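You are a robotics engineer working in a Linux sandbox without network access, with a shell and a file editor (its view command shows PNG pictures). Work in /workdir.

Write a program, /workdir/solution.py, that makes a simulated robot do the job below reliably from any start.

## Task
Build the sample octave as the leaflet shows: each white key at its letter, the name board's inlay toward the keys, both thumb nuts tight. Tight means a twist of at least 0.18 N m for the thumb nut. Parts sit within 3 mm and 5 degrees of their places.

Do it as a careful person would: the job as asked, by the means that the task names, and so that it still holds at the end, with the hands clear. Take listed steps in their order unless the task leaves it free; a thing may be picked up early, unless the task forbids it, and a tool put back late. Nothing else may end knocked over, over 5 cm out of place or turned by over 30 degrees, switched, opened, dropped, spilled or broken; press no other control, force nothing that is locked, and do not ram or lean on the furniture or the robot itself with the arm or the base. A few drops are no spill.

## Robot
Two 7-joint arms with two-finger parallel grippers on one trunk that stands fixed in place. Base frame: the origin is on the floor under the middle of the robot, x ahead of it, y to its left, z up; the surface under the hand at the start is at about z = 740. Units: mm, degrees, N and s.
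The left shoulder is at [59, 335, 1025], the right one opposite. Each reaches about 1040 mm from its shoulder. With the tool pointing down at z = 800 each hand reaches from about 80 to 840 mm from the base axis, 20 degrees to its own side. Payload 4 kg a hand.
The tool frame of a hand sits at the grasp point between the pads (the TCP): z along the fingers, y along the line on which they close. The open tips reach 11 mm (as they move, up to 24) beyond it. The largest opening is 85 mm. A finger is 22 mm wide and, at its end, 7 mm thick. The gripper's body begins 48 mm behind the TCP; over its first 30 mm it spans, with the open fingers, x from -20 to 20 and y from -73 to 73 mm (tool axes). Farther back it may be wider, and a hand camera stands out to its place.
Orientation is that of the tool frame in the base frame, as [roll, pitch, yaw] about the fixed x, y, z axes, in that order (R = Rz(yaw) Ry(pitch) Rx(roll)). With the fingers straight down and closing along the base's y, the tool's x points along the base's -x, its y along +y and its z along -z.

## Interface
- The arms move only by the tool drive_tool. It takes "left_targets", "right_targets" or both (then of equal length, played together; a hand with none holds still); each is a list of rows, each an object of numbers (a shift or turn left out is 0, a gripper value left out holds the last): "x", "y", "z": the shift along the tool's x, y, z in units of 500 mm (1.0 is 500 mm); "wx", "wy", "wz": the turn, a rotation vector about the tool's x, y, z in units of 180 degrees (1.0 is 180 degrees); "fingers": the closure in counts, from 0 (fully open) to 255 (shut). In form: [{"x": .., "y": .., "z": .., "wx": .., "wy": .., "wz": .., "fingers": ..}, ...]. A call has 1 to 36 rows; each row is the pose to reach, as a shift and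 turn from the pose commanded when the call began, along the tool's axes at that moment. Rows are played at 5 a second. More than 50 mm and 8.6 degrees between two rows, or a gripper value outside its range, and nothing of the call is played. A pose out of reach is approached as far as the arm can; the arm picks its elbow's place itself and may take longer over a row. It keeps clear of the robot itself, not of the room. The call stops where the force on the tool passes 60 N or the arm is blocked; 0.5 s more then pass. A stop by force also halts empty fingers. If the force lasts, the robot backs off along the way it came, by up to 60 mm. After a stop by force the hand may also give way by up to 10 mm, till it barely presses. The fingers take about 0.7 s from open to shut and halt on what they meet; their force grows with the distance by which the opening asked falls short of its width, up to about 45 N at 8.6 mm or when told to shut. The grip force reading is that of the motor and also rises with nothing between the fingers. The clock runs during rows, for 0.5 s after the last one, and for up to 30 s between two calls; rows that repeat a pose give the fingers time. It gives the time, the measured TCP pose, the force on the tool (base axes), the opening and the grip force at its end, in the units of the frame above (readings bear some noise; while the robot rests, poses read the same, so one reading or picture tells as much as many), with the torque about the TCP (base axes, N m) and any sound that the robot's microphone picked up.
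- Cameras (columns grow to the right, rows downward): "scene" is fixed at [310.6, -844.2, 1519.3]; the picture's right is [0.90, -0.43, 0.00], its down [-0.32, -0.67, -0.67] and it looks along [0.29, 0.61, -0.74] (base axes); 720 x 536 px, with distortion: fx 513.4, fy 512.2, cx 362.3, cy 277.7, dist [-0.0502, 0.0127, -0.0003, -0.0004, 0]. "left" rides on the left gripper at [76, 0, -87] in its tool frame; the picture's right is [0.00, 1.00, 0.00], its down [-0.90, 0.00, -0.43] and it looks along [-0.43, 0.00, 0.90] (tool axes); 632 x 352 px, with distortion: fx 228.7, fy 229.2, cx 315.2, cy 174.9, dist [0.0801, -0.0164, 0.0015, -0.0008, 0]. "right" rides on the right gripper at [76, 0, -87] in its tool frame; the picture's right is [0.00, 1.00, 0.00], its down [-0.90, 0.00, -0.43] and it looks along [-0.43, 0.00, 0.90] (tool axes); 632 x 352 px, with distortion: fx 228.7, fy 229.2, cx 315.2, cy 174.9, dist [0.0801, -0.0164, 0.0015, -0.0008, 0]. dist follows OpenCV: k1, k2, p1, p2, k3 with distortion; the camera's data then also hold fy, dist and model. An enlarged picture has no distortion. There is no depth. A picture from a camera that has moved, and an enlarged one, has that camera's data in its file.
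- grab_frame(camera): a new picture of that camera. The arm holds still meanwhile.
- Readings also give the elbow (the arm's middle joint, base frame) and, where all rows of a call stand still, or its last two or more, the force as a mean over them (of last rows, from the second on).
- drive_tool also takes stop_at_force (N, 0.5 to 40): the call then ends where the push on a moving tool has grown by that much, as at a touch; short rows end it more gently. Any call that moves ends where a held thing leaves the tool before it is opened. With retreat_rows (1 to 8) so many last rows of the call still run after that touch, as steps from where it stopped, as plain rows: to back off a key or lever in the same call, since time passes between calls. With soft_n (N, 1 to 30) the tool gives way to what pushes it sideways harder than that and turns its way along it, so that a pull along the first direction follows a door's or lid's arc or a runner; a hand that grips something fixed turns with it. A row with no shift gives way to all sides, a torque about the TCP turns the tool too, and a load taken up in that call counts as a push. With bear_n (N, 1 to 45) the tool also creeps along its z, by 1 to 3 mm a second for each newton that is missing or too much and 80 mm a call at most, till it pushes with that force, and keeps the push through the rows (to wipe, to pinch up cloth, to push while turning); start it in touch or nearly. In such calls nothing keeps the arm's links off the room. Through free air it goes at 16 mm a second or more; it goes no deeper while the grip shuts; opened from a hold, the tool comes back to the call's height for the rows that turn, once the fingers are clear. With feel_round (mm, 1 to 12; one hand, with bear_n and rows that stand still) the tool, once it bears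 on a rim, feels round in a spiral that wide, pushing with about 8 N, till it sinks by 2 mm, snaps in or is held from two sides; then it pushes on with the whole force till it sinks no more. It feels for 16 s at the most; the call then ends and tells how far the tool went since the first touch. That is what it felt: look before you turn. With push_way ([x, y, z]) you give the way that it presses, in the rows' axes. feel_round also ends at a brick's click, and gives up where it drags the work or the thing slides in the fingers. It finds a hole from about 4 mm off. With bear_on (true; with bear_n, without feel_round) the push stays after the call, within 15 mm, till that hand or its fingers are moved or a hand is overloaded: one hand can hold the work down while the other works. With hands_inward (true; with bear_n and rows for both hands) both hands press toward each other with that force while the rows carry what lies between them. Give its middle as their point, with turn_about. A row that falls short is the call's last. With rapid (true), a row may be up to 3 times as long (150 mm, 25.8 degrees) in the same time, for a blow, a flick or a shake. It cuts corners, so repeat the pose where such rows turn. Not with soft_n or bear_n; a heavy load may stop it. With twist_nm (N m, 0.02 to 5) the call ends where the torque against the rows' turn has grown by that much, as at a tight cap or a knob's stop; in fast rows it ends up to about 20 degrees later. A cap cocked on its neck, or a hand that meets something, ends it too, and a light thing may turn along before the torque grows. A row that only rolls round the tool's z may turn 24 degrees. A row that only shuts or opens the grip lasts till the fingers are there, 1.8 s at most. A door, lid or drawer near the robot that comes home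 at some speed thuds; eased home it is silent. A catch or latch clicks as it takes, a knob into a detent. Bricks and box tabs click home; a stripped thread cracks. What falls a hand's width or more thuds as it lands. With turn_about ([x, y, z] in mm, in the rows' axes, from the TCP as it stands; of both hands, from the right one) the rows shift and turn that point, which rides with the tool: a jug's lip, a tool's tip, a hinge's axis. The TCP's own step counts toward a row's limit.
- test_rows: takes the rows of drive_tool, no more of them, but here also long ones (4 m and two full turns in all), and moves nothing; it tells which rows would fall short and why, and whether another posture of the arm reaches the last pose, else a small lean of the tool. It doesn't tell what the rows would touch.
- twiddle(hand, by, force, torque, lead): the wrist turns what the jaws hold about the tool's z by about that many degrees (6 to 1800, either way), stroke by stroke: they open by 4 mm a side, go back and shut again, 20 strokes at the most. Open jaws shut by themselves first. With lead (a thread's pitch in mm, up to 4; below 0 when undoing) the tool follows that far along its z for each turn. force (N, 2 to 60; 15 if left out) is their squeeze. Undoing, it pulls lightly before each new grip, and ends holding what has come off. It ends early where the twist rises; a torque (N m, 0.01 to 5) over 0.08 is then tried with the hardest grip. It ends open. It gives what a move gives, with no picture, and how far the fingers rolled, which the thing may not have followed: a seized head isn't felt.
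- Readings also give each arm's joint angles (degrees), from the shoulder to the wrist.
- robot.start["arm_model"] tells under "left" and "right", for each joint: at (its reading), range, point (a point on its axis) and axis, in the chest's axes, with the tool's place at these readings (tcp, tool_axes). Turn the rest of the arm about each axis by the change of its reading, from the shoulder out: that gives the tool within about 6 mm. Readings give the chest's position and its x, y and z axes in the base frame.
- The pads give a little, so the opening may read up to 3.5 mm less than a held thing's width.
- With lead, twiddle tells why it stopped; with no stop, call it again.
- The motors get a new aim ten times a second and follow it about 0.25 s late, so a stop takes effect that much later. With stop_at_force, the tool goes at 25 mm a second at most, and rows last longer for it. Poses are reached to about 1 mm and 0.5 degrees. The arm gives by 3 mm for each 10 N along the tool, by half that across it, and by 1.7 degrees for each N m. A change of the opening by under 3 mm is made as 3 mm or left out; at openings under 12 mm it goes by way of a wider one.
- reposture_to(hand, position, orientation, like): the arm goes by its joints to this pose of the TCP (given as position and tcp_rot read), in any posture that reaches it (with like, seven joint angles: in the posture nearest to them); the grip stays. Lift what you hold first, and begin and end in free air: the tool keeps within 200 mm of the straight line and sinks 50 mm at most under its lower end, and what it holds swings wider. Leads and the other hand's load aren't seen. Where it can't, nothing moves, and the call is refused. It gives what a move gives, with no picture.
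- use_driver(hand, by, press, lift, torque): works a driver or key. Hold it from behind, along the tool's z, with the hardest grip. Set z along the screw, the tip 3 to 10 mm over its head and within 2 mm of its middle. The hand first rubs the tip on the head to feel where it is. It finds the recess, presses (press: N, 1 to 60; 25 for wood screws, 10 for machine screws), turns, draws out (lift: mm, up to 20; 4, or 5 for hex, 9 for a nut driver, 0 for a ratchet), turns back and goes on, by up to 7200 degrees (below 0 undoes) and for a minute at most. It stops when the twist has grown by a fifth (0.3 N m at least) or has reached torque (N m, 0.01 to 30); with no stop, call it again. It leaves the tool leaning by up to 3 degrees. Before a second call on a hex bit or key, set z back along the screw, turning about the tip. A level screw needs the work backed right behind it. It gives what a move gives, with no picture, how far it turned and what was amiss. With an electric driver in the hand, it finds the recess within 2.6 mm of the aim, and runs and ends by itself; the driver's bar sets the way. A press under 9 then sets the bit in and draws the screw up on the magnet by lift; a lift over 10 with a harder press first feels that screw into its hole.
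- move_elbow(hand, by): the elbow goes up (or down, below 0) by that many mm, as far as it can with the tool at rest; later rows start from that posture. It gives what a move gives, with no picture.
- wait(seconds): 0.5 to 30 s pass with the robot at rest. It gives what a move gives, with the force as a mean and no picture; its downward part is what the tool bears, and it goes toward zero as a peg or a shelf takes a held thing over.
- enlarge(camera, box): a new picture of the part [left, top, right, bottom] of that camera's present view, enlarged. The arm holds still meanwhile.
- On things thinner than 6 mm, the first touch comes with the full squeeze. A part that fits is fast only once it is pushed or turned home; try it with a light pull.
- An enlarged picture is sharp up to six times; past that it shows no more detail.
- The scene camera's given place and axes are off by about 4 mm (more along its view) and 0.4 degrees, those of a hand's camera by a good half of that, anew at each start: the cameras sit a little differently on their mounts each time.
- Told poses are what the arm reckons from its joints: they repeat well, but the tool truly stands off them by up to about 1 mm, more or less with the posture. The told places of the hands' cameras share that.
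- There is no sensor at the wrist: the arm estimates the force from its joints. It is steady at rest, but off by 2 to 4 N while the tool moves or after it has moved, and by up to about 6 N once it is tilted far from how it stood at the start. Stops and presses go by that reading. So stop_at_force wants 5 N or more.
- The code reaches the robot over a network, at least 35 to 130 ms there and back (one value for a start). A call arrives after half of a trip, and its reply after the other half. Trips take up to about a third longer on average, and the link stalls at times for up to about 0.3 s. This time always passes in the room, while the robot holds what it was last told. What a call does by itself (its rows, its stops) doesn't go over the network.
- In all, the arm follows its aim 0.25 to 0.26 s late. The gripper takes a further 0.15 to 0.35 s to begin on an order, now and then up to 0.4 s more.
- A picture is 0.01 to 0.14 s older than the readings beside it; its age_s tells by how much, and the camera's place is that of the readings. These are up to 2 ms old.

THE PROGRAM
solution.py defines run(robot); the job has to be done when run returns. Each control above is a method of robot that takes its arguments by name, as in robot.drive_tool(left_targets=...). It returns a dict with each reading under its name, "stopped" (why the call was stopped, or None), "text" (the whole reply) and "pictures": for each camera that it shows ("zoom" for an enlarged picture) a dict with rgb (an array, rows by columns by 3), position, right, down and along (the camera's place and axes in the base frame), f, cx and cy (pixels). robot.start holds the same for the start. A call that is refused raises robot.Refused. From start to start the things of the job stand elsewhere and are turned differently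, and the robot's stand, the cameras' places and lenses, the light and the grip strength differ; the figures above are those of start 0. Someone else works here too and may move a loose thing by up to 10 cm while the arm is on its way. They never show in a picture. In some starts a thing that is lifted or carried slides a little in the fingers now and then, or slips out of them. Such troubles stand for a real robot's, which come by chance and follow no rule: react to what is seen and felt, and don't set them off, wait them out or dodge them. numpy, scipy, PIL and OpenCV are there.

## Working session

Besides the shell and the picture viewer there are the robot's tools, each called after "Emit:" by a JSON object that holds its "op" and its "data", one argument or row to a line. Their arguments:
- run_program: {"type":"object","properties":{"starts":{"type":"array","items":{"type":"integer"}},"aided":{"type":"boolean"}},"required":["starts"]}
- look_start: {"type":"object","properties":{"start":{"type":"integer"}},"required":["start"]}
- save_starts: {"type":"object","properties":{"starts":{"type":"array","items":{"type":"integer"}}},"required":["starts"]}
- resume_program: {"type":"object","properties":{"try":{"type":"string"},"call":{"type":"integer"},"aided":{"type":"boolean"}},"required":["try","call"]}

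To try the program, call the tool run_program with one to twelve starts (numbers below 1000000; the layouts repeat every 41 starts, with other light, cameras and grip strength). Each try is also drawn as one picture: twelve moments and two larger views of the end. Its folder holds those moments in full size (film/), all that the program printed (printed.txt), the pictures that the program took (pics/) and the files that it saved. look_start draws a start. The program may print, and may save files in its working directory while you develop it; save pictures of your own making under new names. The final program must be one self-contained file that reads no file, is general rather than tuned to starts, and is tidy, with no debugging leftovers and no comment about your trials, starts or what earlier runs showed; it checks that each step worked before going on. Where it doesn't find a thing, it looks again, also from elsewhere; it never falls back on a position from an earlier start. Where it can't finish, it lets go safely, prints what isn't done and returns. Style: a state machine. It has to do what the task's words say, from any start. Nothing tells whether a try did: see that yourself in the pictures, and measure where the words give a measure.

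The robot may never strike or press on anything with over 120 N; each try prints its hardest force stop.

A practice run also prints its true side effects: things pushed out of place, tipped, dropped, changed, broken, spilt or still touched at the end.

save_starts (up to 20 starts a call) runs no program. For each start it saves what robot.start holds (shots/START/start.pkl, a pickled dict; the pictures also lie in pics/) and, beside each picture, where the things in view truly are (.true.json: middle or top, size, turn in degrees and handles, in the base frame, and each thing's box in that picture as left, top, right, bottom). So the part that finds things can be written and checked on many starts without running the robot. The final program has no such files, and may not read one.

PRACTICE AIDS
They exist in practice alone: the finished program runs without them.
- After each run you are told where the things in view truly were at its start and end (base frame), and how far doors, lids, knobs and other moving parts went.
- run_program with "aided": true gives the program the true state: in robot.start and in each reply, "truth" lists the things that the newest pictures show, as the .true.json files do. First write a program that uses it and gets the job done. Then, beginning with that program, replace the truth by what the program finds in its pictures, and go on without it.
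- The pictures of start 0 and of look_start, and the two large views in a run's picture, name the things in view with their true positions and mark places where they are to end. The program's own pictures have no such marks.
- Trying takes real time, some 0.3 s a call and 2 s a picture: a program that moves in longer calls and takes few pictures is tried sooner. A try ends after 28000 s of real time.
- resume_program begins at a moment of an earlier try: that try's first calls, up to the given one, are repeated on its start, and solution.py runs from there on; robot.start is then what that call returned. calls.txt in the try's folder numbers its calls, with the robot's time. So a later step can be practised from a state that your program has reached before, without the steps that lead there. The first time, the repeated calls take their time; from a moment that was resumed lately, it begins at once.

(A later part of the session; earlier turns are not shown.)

```bash
cd /workdir; ls; cat build.sh; cat res.sh; wc -l src/*.py; cat src/a_head.py src/b_geometry.py
```

```text
__pycache__
build.sh
dev
pics
res.sh
runs
shots
solution.py
src
start0
#!/bin/sh
# build.sh [extra dev files...] : solution.py = sources + extras
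cd /workdir && cat src/[a-z]_*.py "$@" > solution.py && python3 -m py_compile solution.py && wc -l solution.py
#!/bin/sh
# res.sh runs/NNN_startS/stCCCC_state.pkl : dev build that resumes there
echo "RESUME='/workdir/$1'" > /tmp/res.py; cd /workdir; shift; ./build.sh /tmp/res.py dev/zdev.py "$@"
   19 src/a_head.py
  155 src/b_geometry.py
  229 src/c_parts.py
  270 src/d_vision.py
  267 src/e_chart.py
  123 src/f_bench.py
  174 src/g_arms.py
  204 src/h_plan.py
  364 src/i_job.py
 1805 total
"""Builds the sample octave: keys, stop rail, thumb nuts, key blocks, key slip and name board.

Every part is modelled by a few convex solids. The same models serve to find the parts in the
pictures of the hand cameras, to fit their poses by their edges and to keep the hands clear of
them. A state machine takes the parts in the leaflet's order. Units are mm, degrees and N.
"""
import itertools
from collections import namedtuple
from enum import Enum, auto
from functools import lru_cache

import cv2
import numpy as np
from scipy.optimize import linear_sum_assignment
from scipy.spatial.transform import Rotation

TABLE = 740.0
HANDS = ("left", "right")
SIDE = {"left": 1, "right": -1}


# ---------------------------------------------------------------------------------- geometry

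def pose(position=(0, 0, 0), turn=(0, 0, 0)):
    """The 4 x 4 pose with this position and this rotation vector."""
    matrix = np.eye(4)
    matrix[:3, :3] = Rotation.from_rotvec(turn, degrees=True).as_matrix()
    matrix[:3, 3] = position
    return matrix


def upright(x, y, z, yaw=0.0):
    return pose((x, y, z), (0, 0, yaw))


def inverse(matrix):
    return np.linalg.inv(matrix)


def moved(matrix, points):
    return np.asarray(points) @ matrix[:3, :3].T + matrix[:3, 3]


def raised(matrix, height):
    return pose((0, 0, height)) @ matrix


def turn_of(matrix):
    return Rotation.from_matrix(matrix[:3, :3]).as_rotvec(degrees=True)


def yaw_of(matrix):
    return np.degrees(np.arctan2(matrix[1, 0], matrix[0, 0]))


def wrapped(angle):
    return (angle + 180) % 360 - 180


def unit(vectors):
    return vectors / (np.linalg.norm(vectors, axis=-1, keepdims=True) + 1e-12)


Solid = namedtuple("Solid", "lower upper paint")


def box(x0, x1, y0, y1, z0, z1, paint, z_far=None, taper=(0, 0)):
    """A box whose top may rise to z_far at x1, and be drawn in at the front and the sides."""
    z_far = z1 if z_far is None else z_far
    front, side = taper
    lower = [(x0, y0, z0), (x1, y0, z0), (x1, y1, z0), (x0, y1, z0)]
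    upper = [(x0 + front, y0 + side, z1), (x1, y0 + side, z_far),
             (x1, y1 - side, z_far), (x0 + front, y1 - side, z1)]
    return Solid(np.array(lower, float), np.array(upper, float), paint)


def cylinder(x, y, radius, z0, z1, paint, sides=12):
    angles = np.arange(sides) * 2 * np.pi / sides
    ring = np.stack([x + radius * np.cos(angles), y + radius * np.sin(angles), 0 * angles], 1)
    return Solid(ring + (0, 0, z0), ring + (0, 0, z1), paint)


class Shape:
    """A union of convex solids, with stations along its edges for matching in pictures."""

    FACES = 14

    def __init__(self, solids):
        self.solids = solids
        self.paints = np.array([PAINTS.index(solid.paint) for solid in solids])
        corners = [np.vstack([solid.lower, solid.upper]) for solid in solids]
        self.low = np.array([points.min(0) for points in corners])
        self.high = np.array([points.max(0) for points in corners])
        self.middle = (self.low.min(0) + self.high.max(0)) / 2
        self.size = self.high.max(0) - self.low.min(0)
        self.is_round = abs(self.size[0] - self.size[1]) < 1
        self.normals = np.zeros((len(solids), self.FACES, 3))
        self.offsets = np.ones((len(solids), self.FACES))
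        stations = []
        for index, (lower, upper, paint) in enumerate(solids):
            after = np.roll(np.arange(len(lower)), -1)
            sides = unit(np.cross(lower[after] - lower, upper - lower))
            top = unit(np.cross(upper[1] - upper[0], upper[2] - upper[1]))
            bottom = -unit(np.cross(lower[1] - lower[0], lower[2] - lower[1]))
            normals = np.vstack([sides, top, bottom])
            self.normals[index, :len(normals)] = normals
            self.offsets[index, :len(normals)] = (normals * np.vstack([lower, upper[0], lower[0]])).sum(1)
            if paint == "unknown":
                continue
            for this, other in enumerate(after):
                for start, end, face in ((lower[this], lower[other], bottom),
                                         (upper[this], upper[other], top),
                                         (lower[other], upper[other], sides[other])):
                    length = np.linalg.norm(end - start)
                    count = int(0.6 * length ** 0.7 + 0.4)
                    for share in (np.arange(count) + 0.7) / (count + 0.4):
                        stations.append([start + share * (end - start), (end - start) / length,
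                                         sides[this], face])
        self.stations = np.array(stations).reshape(-1, 4, 3)

    def top(self, spot):
        """The height of the shape over a spot, or within a fingertip's breadth of it."""
        return self.high[((self.low[:, :2] < spot + 5) & (self.high[:, :2] > spot - 5)).all(1), 2].max(initial=0)

    def cast(self, origin, rays):
        """The distance to the first hit of each ray, and the paint and the normal there."""
        distance = np.full(len(rays), np.inf)
        paint, normal = np.zeros(len(rays), int), np.zeros((len(rays), 3))
        middle = (self.low + self.high) / 2 - origin
        miss = (middle ** 2).sum(1) - (rays @ middle.T) ** 2
        ray, solid = np.nonzero(miss < ((self.high - self.low) ** 2).sum(1) / 4)
        slope = np.einsum("nfk,nk->nf", self.normals[solid], rays[ray]) + 1e-12
        crossing = (self.offsets - self.normals @ origin)[solid] / slope
        entries = np.where(slope < 0, crossing, -np.inf)
        face, entry = entries.argmax(1), entries.max(1)
        hit = np.flatnonzero((entry > 0) & (entry < np.where(slope > 0, crossing, np.inf).min(1)))
        hit = hit[np.argsort(-entry[hit])]
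        distance[ray[hit]] = entry[hit]
        paint[ray[hit]] = self.paints[solid[hit]]
        normal[ray[hit]] = self.normals[solid[hit], face[hit]]
        return distance, paint, normal


class Body:
    """A shape at a pose."""

    def __init__(self, shape, where):
        self.shape, self.pose = shape, where

    def boxes(self):
        """A row for each solid: its middle, its half sizes and its three axes."""
        low, high = self.shape.low, self.shape.high
        rows = np.empty((len(low), 5, 3))
        rows[:, 0] = moved(self.pose, (low + high) / 2)
        rows[:, 1] = (high - low) / 2
        rows[:, 2:] = self.pose[:3, :3].T
        return rows


def clearance(these, those, enough=12.0):
    """The least gap between two sets of boxes, by their separating axes."""
    spread = [np.einsum("na,nak->nk", rows[:, 1], abs(rows[:, 2:])) for rows in (these, those)]
    apart = abs(these[:, None, 0] - those[None, :, 0]) - spread[0][:, None] - spread[1][None]
    first, second = np.nonzero(apart.max(2) < enough)
    if not len(first):
        return enough
    a, b = these[first], those[second]
    crossed = np.cross(a[:, 2:, None], b[:, None, 2:]).reshape(-1, 9, 3)
    crossed[np.linalg.norm(crossed, axis=2) < 1e-3] = (0, 0, 1)
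    axes = np.concatenate([a[:, 2:], b[:, 2:], unit(crossed)], 1)
    gaps = abs(np.einsum("nak,nk->na", axes, a[:, 0] - b[:, 0]))
    for rows in (a, b):
        gaps -= np.einsum("nab,nb->na", abs(axes @ rows[:, 2:].transpose(0, 2, 1)), rows[:, 1])
    return min(gaps.max(1).min(), enough)
```

```bash
cd /workdir; cat src/c_parts.py
```

```text
# ------------------------------------------------------------------------------------- parts
# The frame's x runs from the key fronts to the back, its y to the left, its z up from the table.
# A loose part's x runs along it, the jaws close along its y, and its z starts at its underside.

COLOURS = {
    "unknown": (0, 0, 0), "table": (85, 112, 92), "white": (239, 238, 226),
    "wood": (212, 193, 150), "black": (46, 46, 42), "red": (140, 40, 40),
    "brass": (205, 160, 50), "brown": (118, 83, 63), "felt": (40, 100, 72), "hole": (60, 42, 30),
    "rubber": (46, 46, 42),
}
PAINTS = list(COLOURS)
LETTERS = "CDEFGAB"
NATURAL_SLOTS = dict(zip(LETTERS, (0, 2, 4, 5, 7, 9, 11)))
SHARP_SLOTS = (1, 3, 6, 8, 10)
HEAD_PITCH = 23.5
DECK, KEY_SEAT, POST_TOP, STUD_TOP = 14.0, 34.0, 64.0, 87.0
RAIL_HEIGHT, STAND_FLOOR = 15.3, 7.0
SLIP_X, BLOCK_X, NATURAL_PIN, SHARP_PIN, POST_X, FLANK_Y = -7.6, 88.5, 180.0, 198.0, 271.8, 102.8


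def slot_y(slot):
    """Five key tails share the width of C to E, seven that of F to B."""
    if slot < 5:
        return 3.5 * HEAD_PITCH - (slot + 0.5) * 3 * HEAD_PITCH / 5
    return 0.5 * HEAD_PITCH - (slot - 4.5) * 4 * HEAD_PITCH / 7


def head_y(letter):
    return (3 - LETTERS.index(letter)) * HEAD_PITCH


def head_offset(letter):
    return head_y(letter) - slot_y(NATURAL_SLOTS[letter])


def frame_shape():
    solids = [box(-19.6, 356.6, -124.3, 124.3, 2, DECK, "brown"),
              box(8.3, 87.8, -82.7, 82.7, DECK, 19.7, "wood"),
              box(169.9, 207.8, -82.7, 82.7, DECK, 31.5, "wood"),
              box(301.3, 354.7, -87.8, 87.8, DECK, 30.7, "wood"),
              box(305.7, 329.5, -83.3, 83.3, 30.7, KEY_SEAT, "felt"),
              box(330.5, 354.7, -87.8, 87.8, 30.7, 30.9, "white")]
    pins = [(NATURAL_PIN, slot_y(slot), 24.2, head_y(letter), 9.5) for letter, slot in NATURAL_SLOTS.items()]
    pins += [(SHARP_PIN, slot_y(slot), 72.2, slot_y(slot), 6.4) for slot in SHARP_SLOTS]
    for x, y, front_x, front_y, radius in pins:
        solids += [cylinder(x, y, 5.4, 31.5, KEY_SEAT, "red"),
                   cylinder(x, y, 2, KEY_SEAT, 71.5, "unknown", 6),
                   cylinder(front_x, front_y, radius, 19.7, 23.8, "felt"),
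                   cylinder(front_x, front_y, 2, 23.8, 44, "unknown", 6)]
    for side in (1, -1):
        solids += [cylinder(POST_X, side * FLANK_Y, 7.8, DECK, POST_TOP, "brass"),
                   cylinder(POST_X, side * FLANK_Y, 3, POST_TOP, STUD_TOP, "unknown", 6),
                   cylinder(42, side * FLANK_Y, 3.4, DECK, 28.7, "wood"),
                   cylinder(122, side * FLANK_Y, 3.4, DECK, 28.7, "wood"),
                   cylinder(SLIP_X, side * 89.7, 2, DECK, 28.7, "unknown", 6)]
    return Shape(solids)


def key_stick(front, back):
    """The wooden part of a key, whose origin lies under the mortise for the balance pin."""
    return [box(front, back, -6.1, 6.1, 0, 24.2, "wood"),
            box(-14, 22, -6.1, 6.1, 24.2, 30.3, "wood"),
            box(-4.7, 4.7, -3.2, 3.2, 30.3, 30.4, "red")]


def natural_shape(head=0.0):
    """A white key whose head lies `head` to the left of its tail."""
    return Shape(key_stick(-129, 151.7) + [
        box(-176, -129, head - 11.2, head + 11.2, 0, 24.2, "wood"),
        box(-177.7, -129, head - 11.2, head + 11.2, 24.2, 25.7, "white"),
        box(-129, -28.1, -6.1, 6.1, 24.2, 25.7, "white")])


def sharp_shape():
    return Shape(key_stick(-47, 133.8) + [
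        box(-144.1, -47, -6.1, 6.1, 0, 11.6, "wood"),
        box(-144.1, -47, -6.1, 6.1, 11.6, 24.2, "black"),
        box(-144.1, -48, -5.5, 5.5, 24.2, 37, "black", taper=(7.2, 0.9))])


def block_shape(inward):
    """A key block whose groove opens to the side `inward` of its y."""
    wall = sorted((-inward * 18.2, inward * 11.3))
    cheek = sorted((inward * 18.2, inward * 11.3))
    return Shape([box(-88.4, 15.5, -18.2, 18.2, 0, 50.3, "black", 67.1),
                  box(15.5, 44, -18.2, 18.2, 0, 67.1, "black", 87.6),
                  box(44, 88.4, *wall, 0, 87.6, "black"),
                  box(44, 65, *cheek, 0, 87.6, "black"),
                  box(65, 75, *cheek, 0, 47, "black"),
                  box(75, 88.4, *cheek, 0, 87.6, "black")])


def rail_shape():
    return Shape([box(-117.7, 117.7, -9, 9, 0, RAIL_HEIGHT, "wood"), box(-84, 84, -8, 8, -0.1, 0, "red")]
                 + [cylinder(x, 0, 3.4, -0.1, RAIL_HEIGHT + 0.1, "hole") for x in (-FLANK_Y, FLANK_Y)])


def nut_shape():
    return Shape([cylinder(0, 0, 7, 0, 5, "brass"), cylinder(0, 0, 14, 5, 15, "brass"),
                  cylinder(0, 0, 3.1, -0.1, 15.1, "hole")])


def slip_shape():
    return Shape([box(-121.2, 121.2, -6.2, 6.2, 0, 34, "black")])


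def board_shape():
    """The name board, with the middle of its inlay on the side of its y."""
    return Shape([box(-90.5, 90.5, -3.8, 3.8, 0, 45, "brown"), box(-6, 6, 3.8, 3.9, 21, 29, "brass")])


def stand_shape():
    return Shape([box(-40, 40, 5, 18, 0, 19.2, "wood"), box(-40, 40, -18, -5, 0, 19.2, "wood"),
                  box(-40, 40, -5, 5, 0, STAND_FLOOR, "wood")])


def placed(shape, where):
    """The solids of a shape that stands at `where`."""
    return [Solid(moved(where, lower), moved(where, upper), paint) for lower, upper, paint in shape.solids]


def fingertip(opening):
    """How far the fingertips reach beyond the TCP at this opening."""
    return float(np.interp(opening, (0, 25, 45, 65, 85), (24.5, 23.5, 21.2, 17.2, 11)))


@lru_cache(maxsize=None)
def hand_shape(opening):
    """The gripper, its camera and the wrist in the tool frame, at an opening in whole mm."""
    tip, half = fingertip(opening), opening / 2
    solids = [box(-38, 38, -38, 38, -310, -78, "unknown"),
              box(-21, 21, -45, 45, -80, -48, "unknown"),
              box(-52, -30, -25, 25, -117, -77, "unknown"),
              box(30, 97, -21, 21, -125, -72, "unknown"),
              box(-46, 85, -46, 46, -175, -125, "unknown")]
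    pad = ((11, 36), (-11, 36), (-11, 3.6), (-8.5, 0), (8.5, 0), (11, 3.6))
    links = ((8, 38, 10, 6.5, 13), (35, 50, 14, 0, 32), (50, 63, 20, 0, 41))
    for side in (1, -1):
        faces = sorted((side * half, side * (half + 6.5)))
        solids.append(Solid(*(np.array([(x, y, tip - back) for x, back in pad]) for y in faces), "rubber"))
        for near, far, width, inner, outer in links:
            span = sorted((side * (half + inner), side * min(half + outer, 74)))
            solids.append(box(-width, width, *span, tip - far, tip - near, "unknown"))
        span = sorted((side * 30, side * min(55 + half / 2, 74)))
        solids.append(box(-20, 20, *span, -95, tip - 63, "unknown"))
    return Shape(solids)


# spots: where to grip along the part. levels: the heights that the fingertips may reach down to,
# each with the most tilt at which the pads still hold it. Both come in the order of preference.
# give: how far keys may yield to a finger.
Kind = namedtuple("Kind", "name width spots levels give")
NATURAL = Kind("white key", 12.2, (-42, -65, -90, 40, 75), ((4.7, 56), (12.7, 24), (17.2, 8)), 0)
SHARP = Kind("sharp", 11, (-62, -85, -28, 40, 75), ((26, 0), (17.2, 16), (4.7, 56)), 0)
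RAIL = Kind("stop rail", 18, (25, -25, 50, -50), ((2.8, 56),), 0)
NUT = Kind("thumb nut", 27, (0,), ((3.3, 56),), 0)
BLOCK = Kind("key block", 36.6, (22, 2, -18), ((41, 56), (51, 24)), 0)
SLIP = Kind("key slip", 12.6, (30, -30, 55, -55), ((26, 16), (12, 56)), 10)
BOARD = Kind("name board", 7.6, (15, -15, 40, -40), ((22, 56),), 0)
FRAME = Kind("frame", 38, (0, 40, -40), ((18.5, 56),), 0)


# The turns that a fall may leave a part in, each with the width and the spots of a grip on it.
# Long parts roll about their length; the nut turns about its y.
FALLS = {NATURAL: dict.fromkeys((90, -90), (25, (-42, 40, -65, 75))),
         SHARP: dict.fromkeys((90, -90), (24.2, (-28, 40, 75))),
         RAIL: {90: (17, RAIL.spots), 180: (18, RAIL.spots)},
         NUT: {90: (27, (2.5, -9.5)), 180: (27, (2.2, -2.2))},
         BLOCK: dict.fromkeys((90, -90), (62, (-22,))),
         SLIP: {90: (34, SLIP.spots)},
         BOARD: {90: (45, (*BOARD.spots, 65, -65))}}

# own: the pose of the upright part's axes in those of the lie.
Lie = namedtuple("Lie", "turn kind shape own")


@lru_cache(maxsize=None)
def lies(kind, shape):
    """The ways that a part may lie, by their turns; each is like a part of another kind that stands upright."""
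    found = {0: Lie(0, kind, shape, np.eye(4))}
    for turn, (width, spots) in FALLS.get(kind, {}).items():
        own = pose(turn=(0, turn, 0) if kind is NUT else (turn, 0, 0)) @ pose((0, 0, -width / 2))
        own = raised(own, -Shape(placed(shape, own)).low[:, 2].min())
        fallen = Kind(f"fallen {kind.name}", width, spots, ((1, 56),), 0)
        found[turn] = Lie(turn, fallen, Shape(placed(shape, own)), own)
    return found


class Part(Body):
    """A part of the kit, with the poses in the frame's axes that are right for it."""

    def __init__(self, name, kind, shape, seats):
        super().__init__(shape, None)
        self.name, self.seats, self.lies = name, seats, lies(kind, shape)
        self.turn, self.kind, self.shape, self.own = self.lies[0]
        self.is_nut = kind is NUT
        self.tries = 0

    def lay(self, turn):
        self.turn, self.kind, self.shape, self.own = self.lies[turn]

    def better_lie(self):
        """The lie of a fallen part that is a quarter turn nearer to upright."""
        return self.lies[self.turn - 90 * np.sign(self.turn)]


def kit():
    """The parts in the order of the leaflet."""

    def naturals(letters):
        return [Part(f"key {letter}", NATURAL, natural_shape(head_offset(letter)),
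                     [upright(NATURAL_PIN, slot_y(NATURAL_SLOTS[letter]), KEY_SEAT)]) for letter in letters]

    def sharps(slots):
        return [Part(f"sharp {SHARP_SLOTS.index(slot) + 1}", SHARP, sharp,
                     [upright(SHARP_PIN, slot_y(slot), KEY_SEAT)]) for slot in slots]

    sharp, nut = sharp_shape(), nut_shape()
    return [*naturals("CDE"), *sharps(SHARP_SLOTS[:2]), *naturals("FGAB"), *sharps(SHARP_SLOTS[2:]),
            Part("stop rail", RAIL, rail_shape(), [upright(POST_X, 0, POST_TOP, yaw) for yaw in (90, -90)]),
            *(Part(f"{hand} thumb nut", NUT, nut,
                   [upright(POST_X, SIDE[hand] * FLANK_Y, POST_TOP + RAIL_HEIGHT, yaw) for yaw in range(0, 360, 45)])
              for hand in HANDS),
            *(Part(f"{name} key block", BLOCK, block_shape(-side), [upright(BLOCK_X, side * FLANK_Y, DECK)])
              for name, side in (("bass", 1), ("treble", -1))),
            Part("key slip", SLIP, slip_shape(), [upright(SLIP_X, 0, DECK, yaw) for yaw in (90, -90)]),
            Part("name board", BOARD, board_shape(), [upright(BLOCK_X + 70, 0, DECK + 47, 90)])]
```

```bash
cd /workdir; cat src/d_vision.py
```

```text
# ------------------------------------------------------------------------------------ vision

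SHOWS_WELL = 0.45
BLACK, BRASS, BROWN = (PAINTS.index(paint) for paint in ("black", "brass", "brown"))
PADS_FROM_CAMERA = (0, 29, 115)
CAMERA_SLACK = (0.01, 0.01, 0.01, 0.03, 0.03, 0.03)


class Camera:
    """What has been learnt of a hand camera: its pose on the tool and its colour gain."""

    def __init__(self):
        self.mount = None
        self.gain = np.ones(3)


class View:
    """A picture without distortion, with its camera and the hand that bears it and shows in it."""

    def __init__(self, picture, camera, hand):
        self.image = cv2.GaussianBlur(np.ascontiguousarray(picture["rgb"], np.uint8), (0, 0), 0.7)
        self.camera, self.hand, self.tool = camera, hand, hand.pose
        self.focal = float(picture["f"])
        self.centre = np.array([picture["cx"], picture["cy"]], float)
        if camera.mount is None:
            axes = Rotation.from_matrix(np.transpose([picture["right"], picture["down"], picture["along"]]))
            camera.mount = inverse(self.tool) @ pose(picture["position"], axes.as_rotvec(degrees=True))

    @property
    def pose(self):
        return self.tool @ self.camera.mount

    def project(self, points):
        local = moved(inverse(self.pose), points)
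        return self.centre + self.focal * local[..., :2] / np.maximum(local[..., 2:], 1e-3)

    def rays(self, pixels):
        local = np.concatenate([(pixels - self.centre) / self.focal, np.ones((len(pixels), 1))], 1)
        return unit(local @ self.pose[:3, :3].T)

    def shows(self, pixels, border=3):
        return ((pixels > border) & (pixels < np.array(self.image.shape[1::-1]) - 1 - border)).all(-1)

    def colours(self, pixels):
        """The colours, freed of the camera's cast, at an array of rows by columns of pixels."""
        spots = np.clip(pixels, -9, 9999).astype(np.float32)
        found = cv2.remap(self.image, spots, None, cv2.INTER_LINEAR, borderMode=cv2.BORDER_REPLICATE)
        return found / self.camera.gain.astype(np.float32)

    def cast(self, bodies, rays):
        """For each ray the distance to what it should meet, its paint and its colour.

        Black lacquer mirrors the table when it is seen at a glancing angle.
        """
        origin = self.pose[:3, 3]
        distance = (TABLE - origin[2]) / np.minimum(rays[:, 2], -1e-6)
        paint, normal = np.full(len(rays), PAINTS.index("table")), np.tile([0.0, 0, 1], (len(rays), 1))
        for body in (*bodies, self.hand):
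            axes = body.pose[:3, :3]
            far, its_paint, its_normal = body.shape.cast(moved(inverse(body.pose), origin), rays @ axes)
            nearer = far < distance
            distance[nearer], paint[nearer] = far[nearer], its_paint[nearer]
            normal[nearer] = its_normal[nearer] @ axes.T
        colour = np.array(list(COLOURS.values()))[paint] * (0.4 + 0.6 * np.clip(normal[:, 2:], 0, 1))
        gloss = (paint == BLACK) * (1 - abs((rays * normal).sum(1))) ** 3
        return distance, paint, colour + gloss[:, None] * (COLOURS["table"] - colour)


class Outline:
    """The stations of a body's edges that a view should show, and the colour step across each."""

    def __init__(self, body, view, scene):
        self.body, self.view = body, view
        stations, eye = body.shape.stations, view.pose[:3, 3]
        sight = moved(inverse(body.pose), eye) - stations[:, 0]
        front = np.einsum("nfk,nk->nf", stations[:, 2:], sight) > 0
        crease = (stations[:, 2] * stations[:, 3]).sum(1) < 0.7
        usable = (front[:, 0] != front[:, 1]) | (front.all(1) & crease)
        self.index = np.flatnonzero(usable & view.shows(view.project(moved(body.pose, stations[:, 0])), 5))
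        points, pixels, across = self.locate()
        rays = view.rays(np.vstack([pixels, pixels - 1.2 * across, pixels + 1.2 * across]))
        others = [other for other in scene if other is not body]
        distance, paint, colour = (np.split(values, 3) for values in view.cast([body, *others], rays))
        step = colour[2] - colour[1]
        keep = ((distance[0] > np.linalg.norm(points - eye, axis=1) - 0.7)
                & (paint[1] > 0) & (paint[2] > 0) & (np.linalg.norm(step, axis=1) > 50))
        self.index, self.step, self.level = self.index[keep], step[keep], (colour[1] + colour[2]).sum(1)[keep]
        self.glossy = ((paint[1] != paint[2]) & np.isin(paint[1:], (BLACK, BRASS)).any(0))[keep]

    def locate(self):
        """The stations in the room and in the picture, and a pace across each edge.

        The pace is a pixel, or more from so near that the errors of the model would show.
        """
        stations = self.body.shape.stations[self.index]
        points = moved(self.body.pose, stations[:, 0])
        pixels = self.view.project(points)
        along = unit(self.view.project(moved(self.body.pose, stations[:, 0] + 0.1 * stations[:, 1])) - pixels)
        pace = np.hypot(1, 0.5 * self.view.focal / np.linalg.norm(points - self.view.pose[:3, 3], axis=1))
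        return points, pixels, along[:, ::-1] * (1, -1) * pace[:, None]

    def rise(self, before, after, which):
        """The share of its step that each station shows, in a shadow too; gloss may show any colour."""
        step, light = self.step[which], np.clip((before + after).sum(2) / self.level[which], 0.6, 1)
        share = np.einsum("pnk,nk->pn", after - before, step) / (step ** 2).sum(1) / light
        contrast = np.linalg.norm(np.log((after + 20) / (before + 20)), axis=2) / 1.8
        return np.where(self.glossy[which], np.maximum(share, contrast), share)

    def match(self, radius):
        """How many paces across each edge the picture shows its step, and how surely."""
        _, pixels, across = self.locate()
        shifts = np.arange(-radius - 1.5, radius + 1.6, 0.5)
        line, along = pixels + shifts[:, None, None] * across, across[:, ::-1] * (1, -1)
        profile = sum(self.view.colours(line + k * along) for k in (-1, 0, 1)) / 3
        rise = self.rise(profile[:-4], profile[4:], slice(None)).T
        before, here, after, shifts = rise[:, :-2], rise[:, 1:-1], rise[:, 2:], shifts[3:-3]
        peaks = np.where((here >= before) & (here > after), np.clip(here, 0, 0.7), 0)
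        best = (np.arange(len(pixels)), (peaks * np.exp(-(shifts / radius) ** 2)).argmax(1))
        bend = np.minimum(before[best] - 2 * here[best] + after[best], -1e-6)
        offset = shifts[best[1]] + np.clip(0.25 * (before[best] - after[best]) / bend, -0.25, 0.25)
        return offset, np.clip(peaks[best] / 0.25 - 0.4, 0, 1)

    def support(self, poses):
        """For each of many poses of the body, the sum of the steps shown at its stations."""
        every = slice(None, None, 1 + len(self.index) // 250)
        margin, stations = 2.1 * self.locate()[2][every], self.body.shape.stations[self.index[every], 0]
        pixels = self.view.project(stations @ poses[:, :3, :3].transpose(0, 2, 1) + poses[:, None, :3, 3])
        rise = self.rise(self.view.colours(pixels - margin), self.view.colours(pixels + margin), every)
        return np.clip(rise, -0.2, 0.6).sum(1) * every.step

    def slopes(self, frame):
        """How the stations move across their edges with a small motion in the axes of `frame`."""
        points, _, across = self.locate()
        camera, across = self.view.pose, across / (across ** 2).sum(1, keepdims=True)
        local = moved(inverse(camera), points)
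        inward = -(across * local[:, :2]).sum(1, keepdims=True) / local[:, 2:]
        gradient = np.hstack([across, inward]) * self.view.focal / local[:, 2:]
        gradient = gradient @ camera[:3, :3].T @ frame[:3, :3]
        return np.hstack([gradient, np.radians(np.cross(moved(inverse(frame), points), gradient))])


def outlines(bodies, views, scene):
    found = (Outline(body, view, scene) for body in bodies for view in views)
    return [outline for outline in found if len(outline.index) > 3]


def pose_grid(where, ranges, pivot):
    """Motions in a body's axes, and the poses that they give. Ranges: (extent, step) by freedom."""
    axes = [np.arange(-extent, extent + step / 2, step) for extent, step in
            (ranges.get(freedom, (0, 1)) for freedom in range(6))]
    grid = np.array(list(itertools.product(*axes)), float)
    motions = np.tile(np.eye(4), (len(grid), 1, 1))
    motions[:, :3, :3] = Rotation.from_rotvec(grid[:, 3:], degrees=True).as_matrix()
    motions[:, :3, 3] = grid[:, :3] + pivot - motions[:, :3, :3] @ np.asarray(pivot, float)
    return grid, where @ motions


def sweep(body, views, scene, ranges, pivot=(0, 0, 0)):
    """Moves the body to the pose of a grid that shows best."""
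    seen = outlines([body], views, scene)
    if seen:
        poses = pose_grid(body.pose, ranges, pivot)[1]
        body.pose = poses[sum(outline.support(poses) for outline in seen).argmax()]


def fit(bodies, views, scene, slack, radii=(5, 3, 2, 2), pivot=(0, 0, 0), cameras=()):
    """Fits the poses of bodies, and the mounts of `cameras`, to the edges in the views.

    `slack` tells how far a pose may be expected to change along and about the body's own axes.
    Returns the share of the expected edges that show, lengthwise or crosswise, whichever is less.
    """
    owners = [*bodies, *cameras]
    stiffness = 1 / np.concatenate([slack] * len(bodies) + [CAMERA_SLACK] * len(cameras)) ** 2
    change, hinge, pads = np.zeros(len(stiffness)), pose(pivot), pose(PADS_FROM_CAMERA)
    for number, radius in enumerate(radii):
        if number % 2 == 0:
            seen = outlines(bodies, views, scene)
        if not seen:
            return 0.0
        rows, offsets, trust = [], [], []
        for outline in seen:
            slopes = np.zeros((len(outline.index), len(owners), 6))
            slopes[:, owners.index(outline.body)] = outline.slopes(outline.body.pose @ hinge)
            if outline.view.camera in cameras:
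                slopes[:, owners.index(outline.view.camera)] = -outline.slopes(outline.view.pose @ pads)
            offset, sure = outline.match(radius)
            rows.append(slopes.reshape(len(slopes), -1))
            offsets.append(offset)
            trust.append(sure)
        rows, offsets, trust = np.vstack(rows), np.concatenate(offsets), np.concatenate(trust)
        step = np.zeros(len(change))
        for scale in (radius, radius / 2, radius / 3, radius / 3):
            weight = trust / (1 + ((offsets - rows @ step) / scale) ** 2)
            step = np.linalg.solve(rows.T @ (weight[:, None] * rows) + np.diag(stiffness),
                                   rows.T @ (weight * offsets) - stiffness * change)
        change += step
        for owner, motion in zip(owners, step.reshape(-1, 2, 3)):
            if owner in cameras:
                owner.mount = owner.mount @ pads @ pose(*motion) @ inverse(pads)
            else:
                owner.pose = owner.pose @ hinge @ pose(*motion) @ inverse(hinge)
    shown = trust / (1 + ((offsets - rows @ step) / 1.5) ** 6)
    lengthwise = np.concatenate([abs(one.body.shape.stations[one.index, 1, 0]) > 0.7 for one in seen])
    return float(min(shown.mean(), *((shown[part].sum() + 2) / (part.sum() + 2) for part in (lengthwise, ~lengthwise))))


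def align_camera(view):
    """Shifts the camera's mount until the finger pads show where they are, if they show well."""
    pads = view.hand
    sweep(pads, [view], [], {0: (8, 1), 1: (6, 1), 2: (9, 1)})
    if fit([pads], [view], [], (4, 4, 4, 0.01, 0.01, 0.01)) < SHOWS_WELL:
        return False
    view.camera.mount = inverse(pads.pose) @ view.pose
    return True


def edge_field(view):
    """The direction of the edge at each pixel, as a doubled angle that fades with it, and its power."""
    level = np.log(np.float32(view.image) + 25)
    right, down = (cv2.Sobel(level, cv2.CV_32F, *order, scale=1 / 8) for order in ((1, 0), (0, 1)))
    power = (right ** 2 + down ** 2).sum(2)
    field = np.dstack([(right ** 2 - down ** 2).sum(2), 2 * (right * down).sum(2)])
    return field / (power + 0.08 ** 2)[..., None], power


class Likeness:
    """The edges that show on a part just gripped; they tell later how it has slid in the fingers."""

    def __init__(self, body, view, pinch):
        self.hold, self.pinch = inverse(body.pose) @ view.tool, pinch
        field, power = edge_field(view)
        crests = [power >= cv2.dilate(power, np.ones(size)) for size in ((1, 3), (3, 1))]
        crests[0][::2] = False
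        strong = np.where(field[..., 0] > 0, *crests) & (np.linalg.norm(field, axis=2) > 0.4)
        pixels, eye = np.argwhere(strong)[:, ::-1], view.pose[:3, 3]

        def around(thing, margin):
            """What the rays through and round the pixels meet on a body."""
            return map(np.array, zip(*(
                thing.shape.cast(moved(inverse(thing.pose), eye), view.rays(pixels + shift) @ thing.pose[:3, :3])
                for shift in margin * np.array([(0, 0), (1, 0), (-1, 0), (0, 1), (0, -1)]))))

        distance, to_hand = next(around(body, 2)).min(0), next(around(view.hand, 4)).min(0)
        _, paints, normals = around(body, 4)
        highlight = (paints == BLACK).all(0) & (normals == normals[0]).all((0, 2))
        on = view.shows(pixels) & ~highlight & (distance + 40 < np.minimum(to_hand, 400))
        self.points = moved(inverse(body.pose), eye + view.rays(pixels[on]) * distance[on, None])
        self.directions = unit(field[pixels[on, 1], pixels[on, 0]])
        crosswise = self.directions[:, 0] < 0
        self.weights = np.where(crosswise, 0.65 / max(crosswise.sum(), 1), 0.35 / max((~crosswise).sum(), 1))

    def shown(self, view, field, poses):
        """For each of many poses of the part, the share of its edges that the view shows."""
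        pixels = view.project(self.points @ poses[:, :3, :3].transpose(0, 2, 1) + poses[:, None, :3, 3])
        found = cv2.remap(field, np.float32(pixels), None, cv2.INTER_LINEAR)
        return np.clip(np.einsum("pnk,nk->pn", found, self.directions), 0, 1) @ self.weights

    def find(self, view):
        """The hold that suits the view best; no slide, or one straight down, is the likelier."""
        field, unmoved = edge_field(view)[0], view.tool @ inverse(self.hold)
        best, slide = unmoved, np.zeros(6)
        for ranges in ({0: (16, 1), 2: (18, 1.5), 4: (20, 2)}, {0: (1, 0.25), 2: (1.5, 0.5), 4: (2, 0.5)}):
            grid, poses = pose_grid(best, ranges, self.pinch)
            shown = np.concatenate([self.shown(view, field, some) for some in np.array_split(poses, 20)])
            doubt = np.sqrt(abs(slide + grid)) @ (0.06, 0, 0.02, 0, 0.06, 0) + 0.03 * np.maximum(slide + grid, 0)[:, 2]
            choice = (shown - doubt).argmax()
            best, slide = poses[choice], slide + grid[choice]
        return inverse(best) @ view.tool, shown[choice]
```

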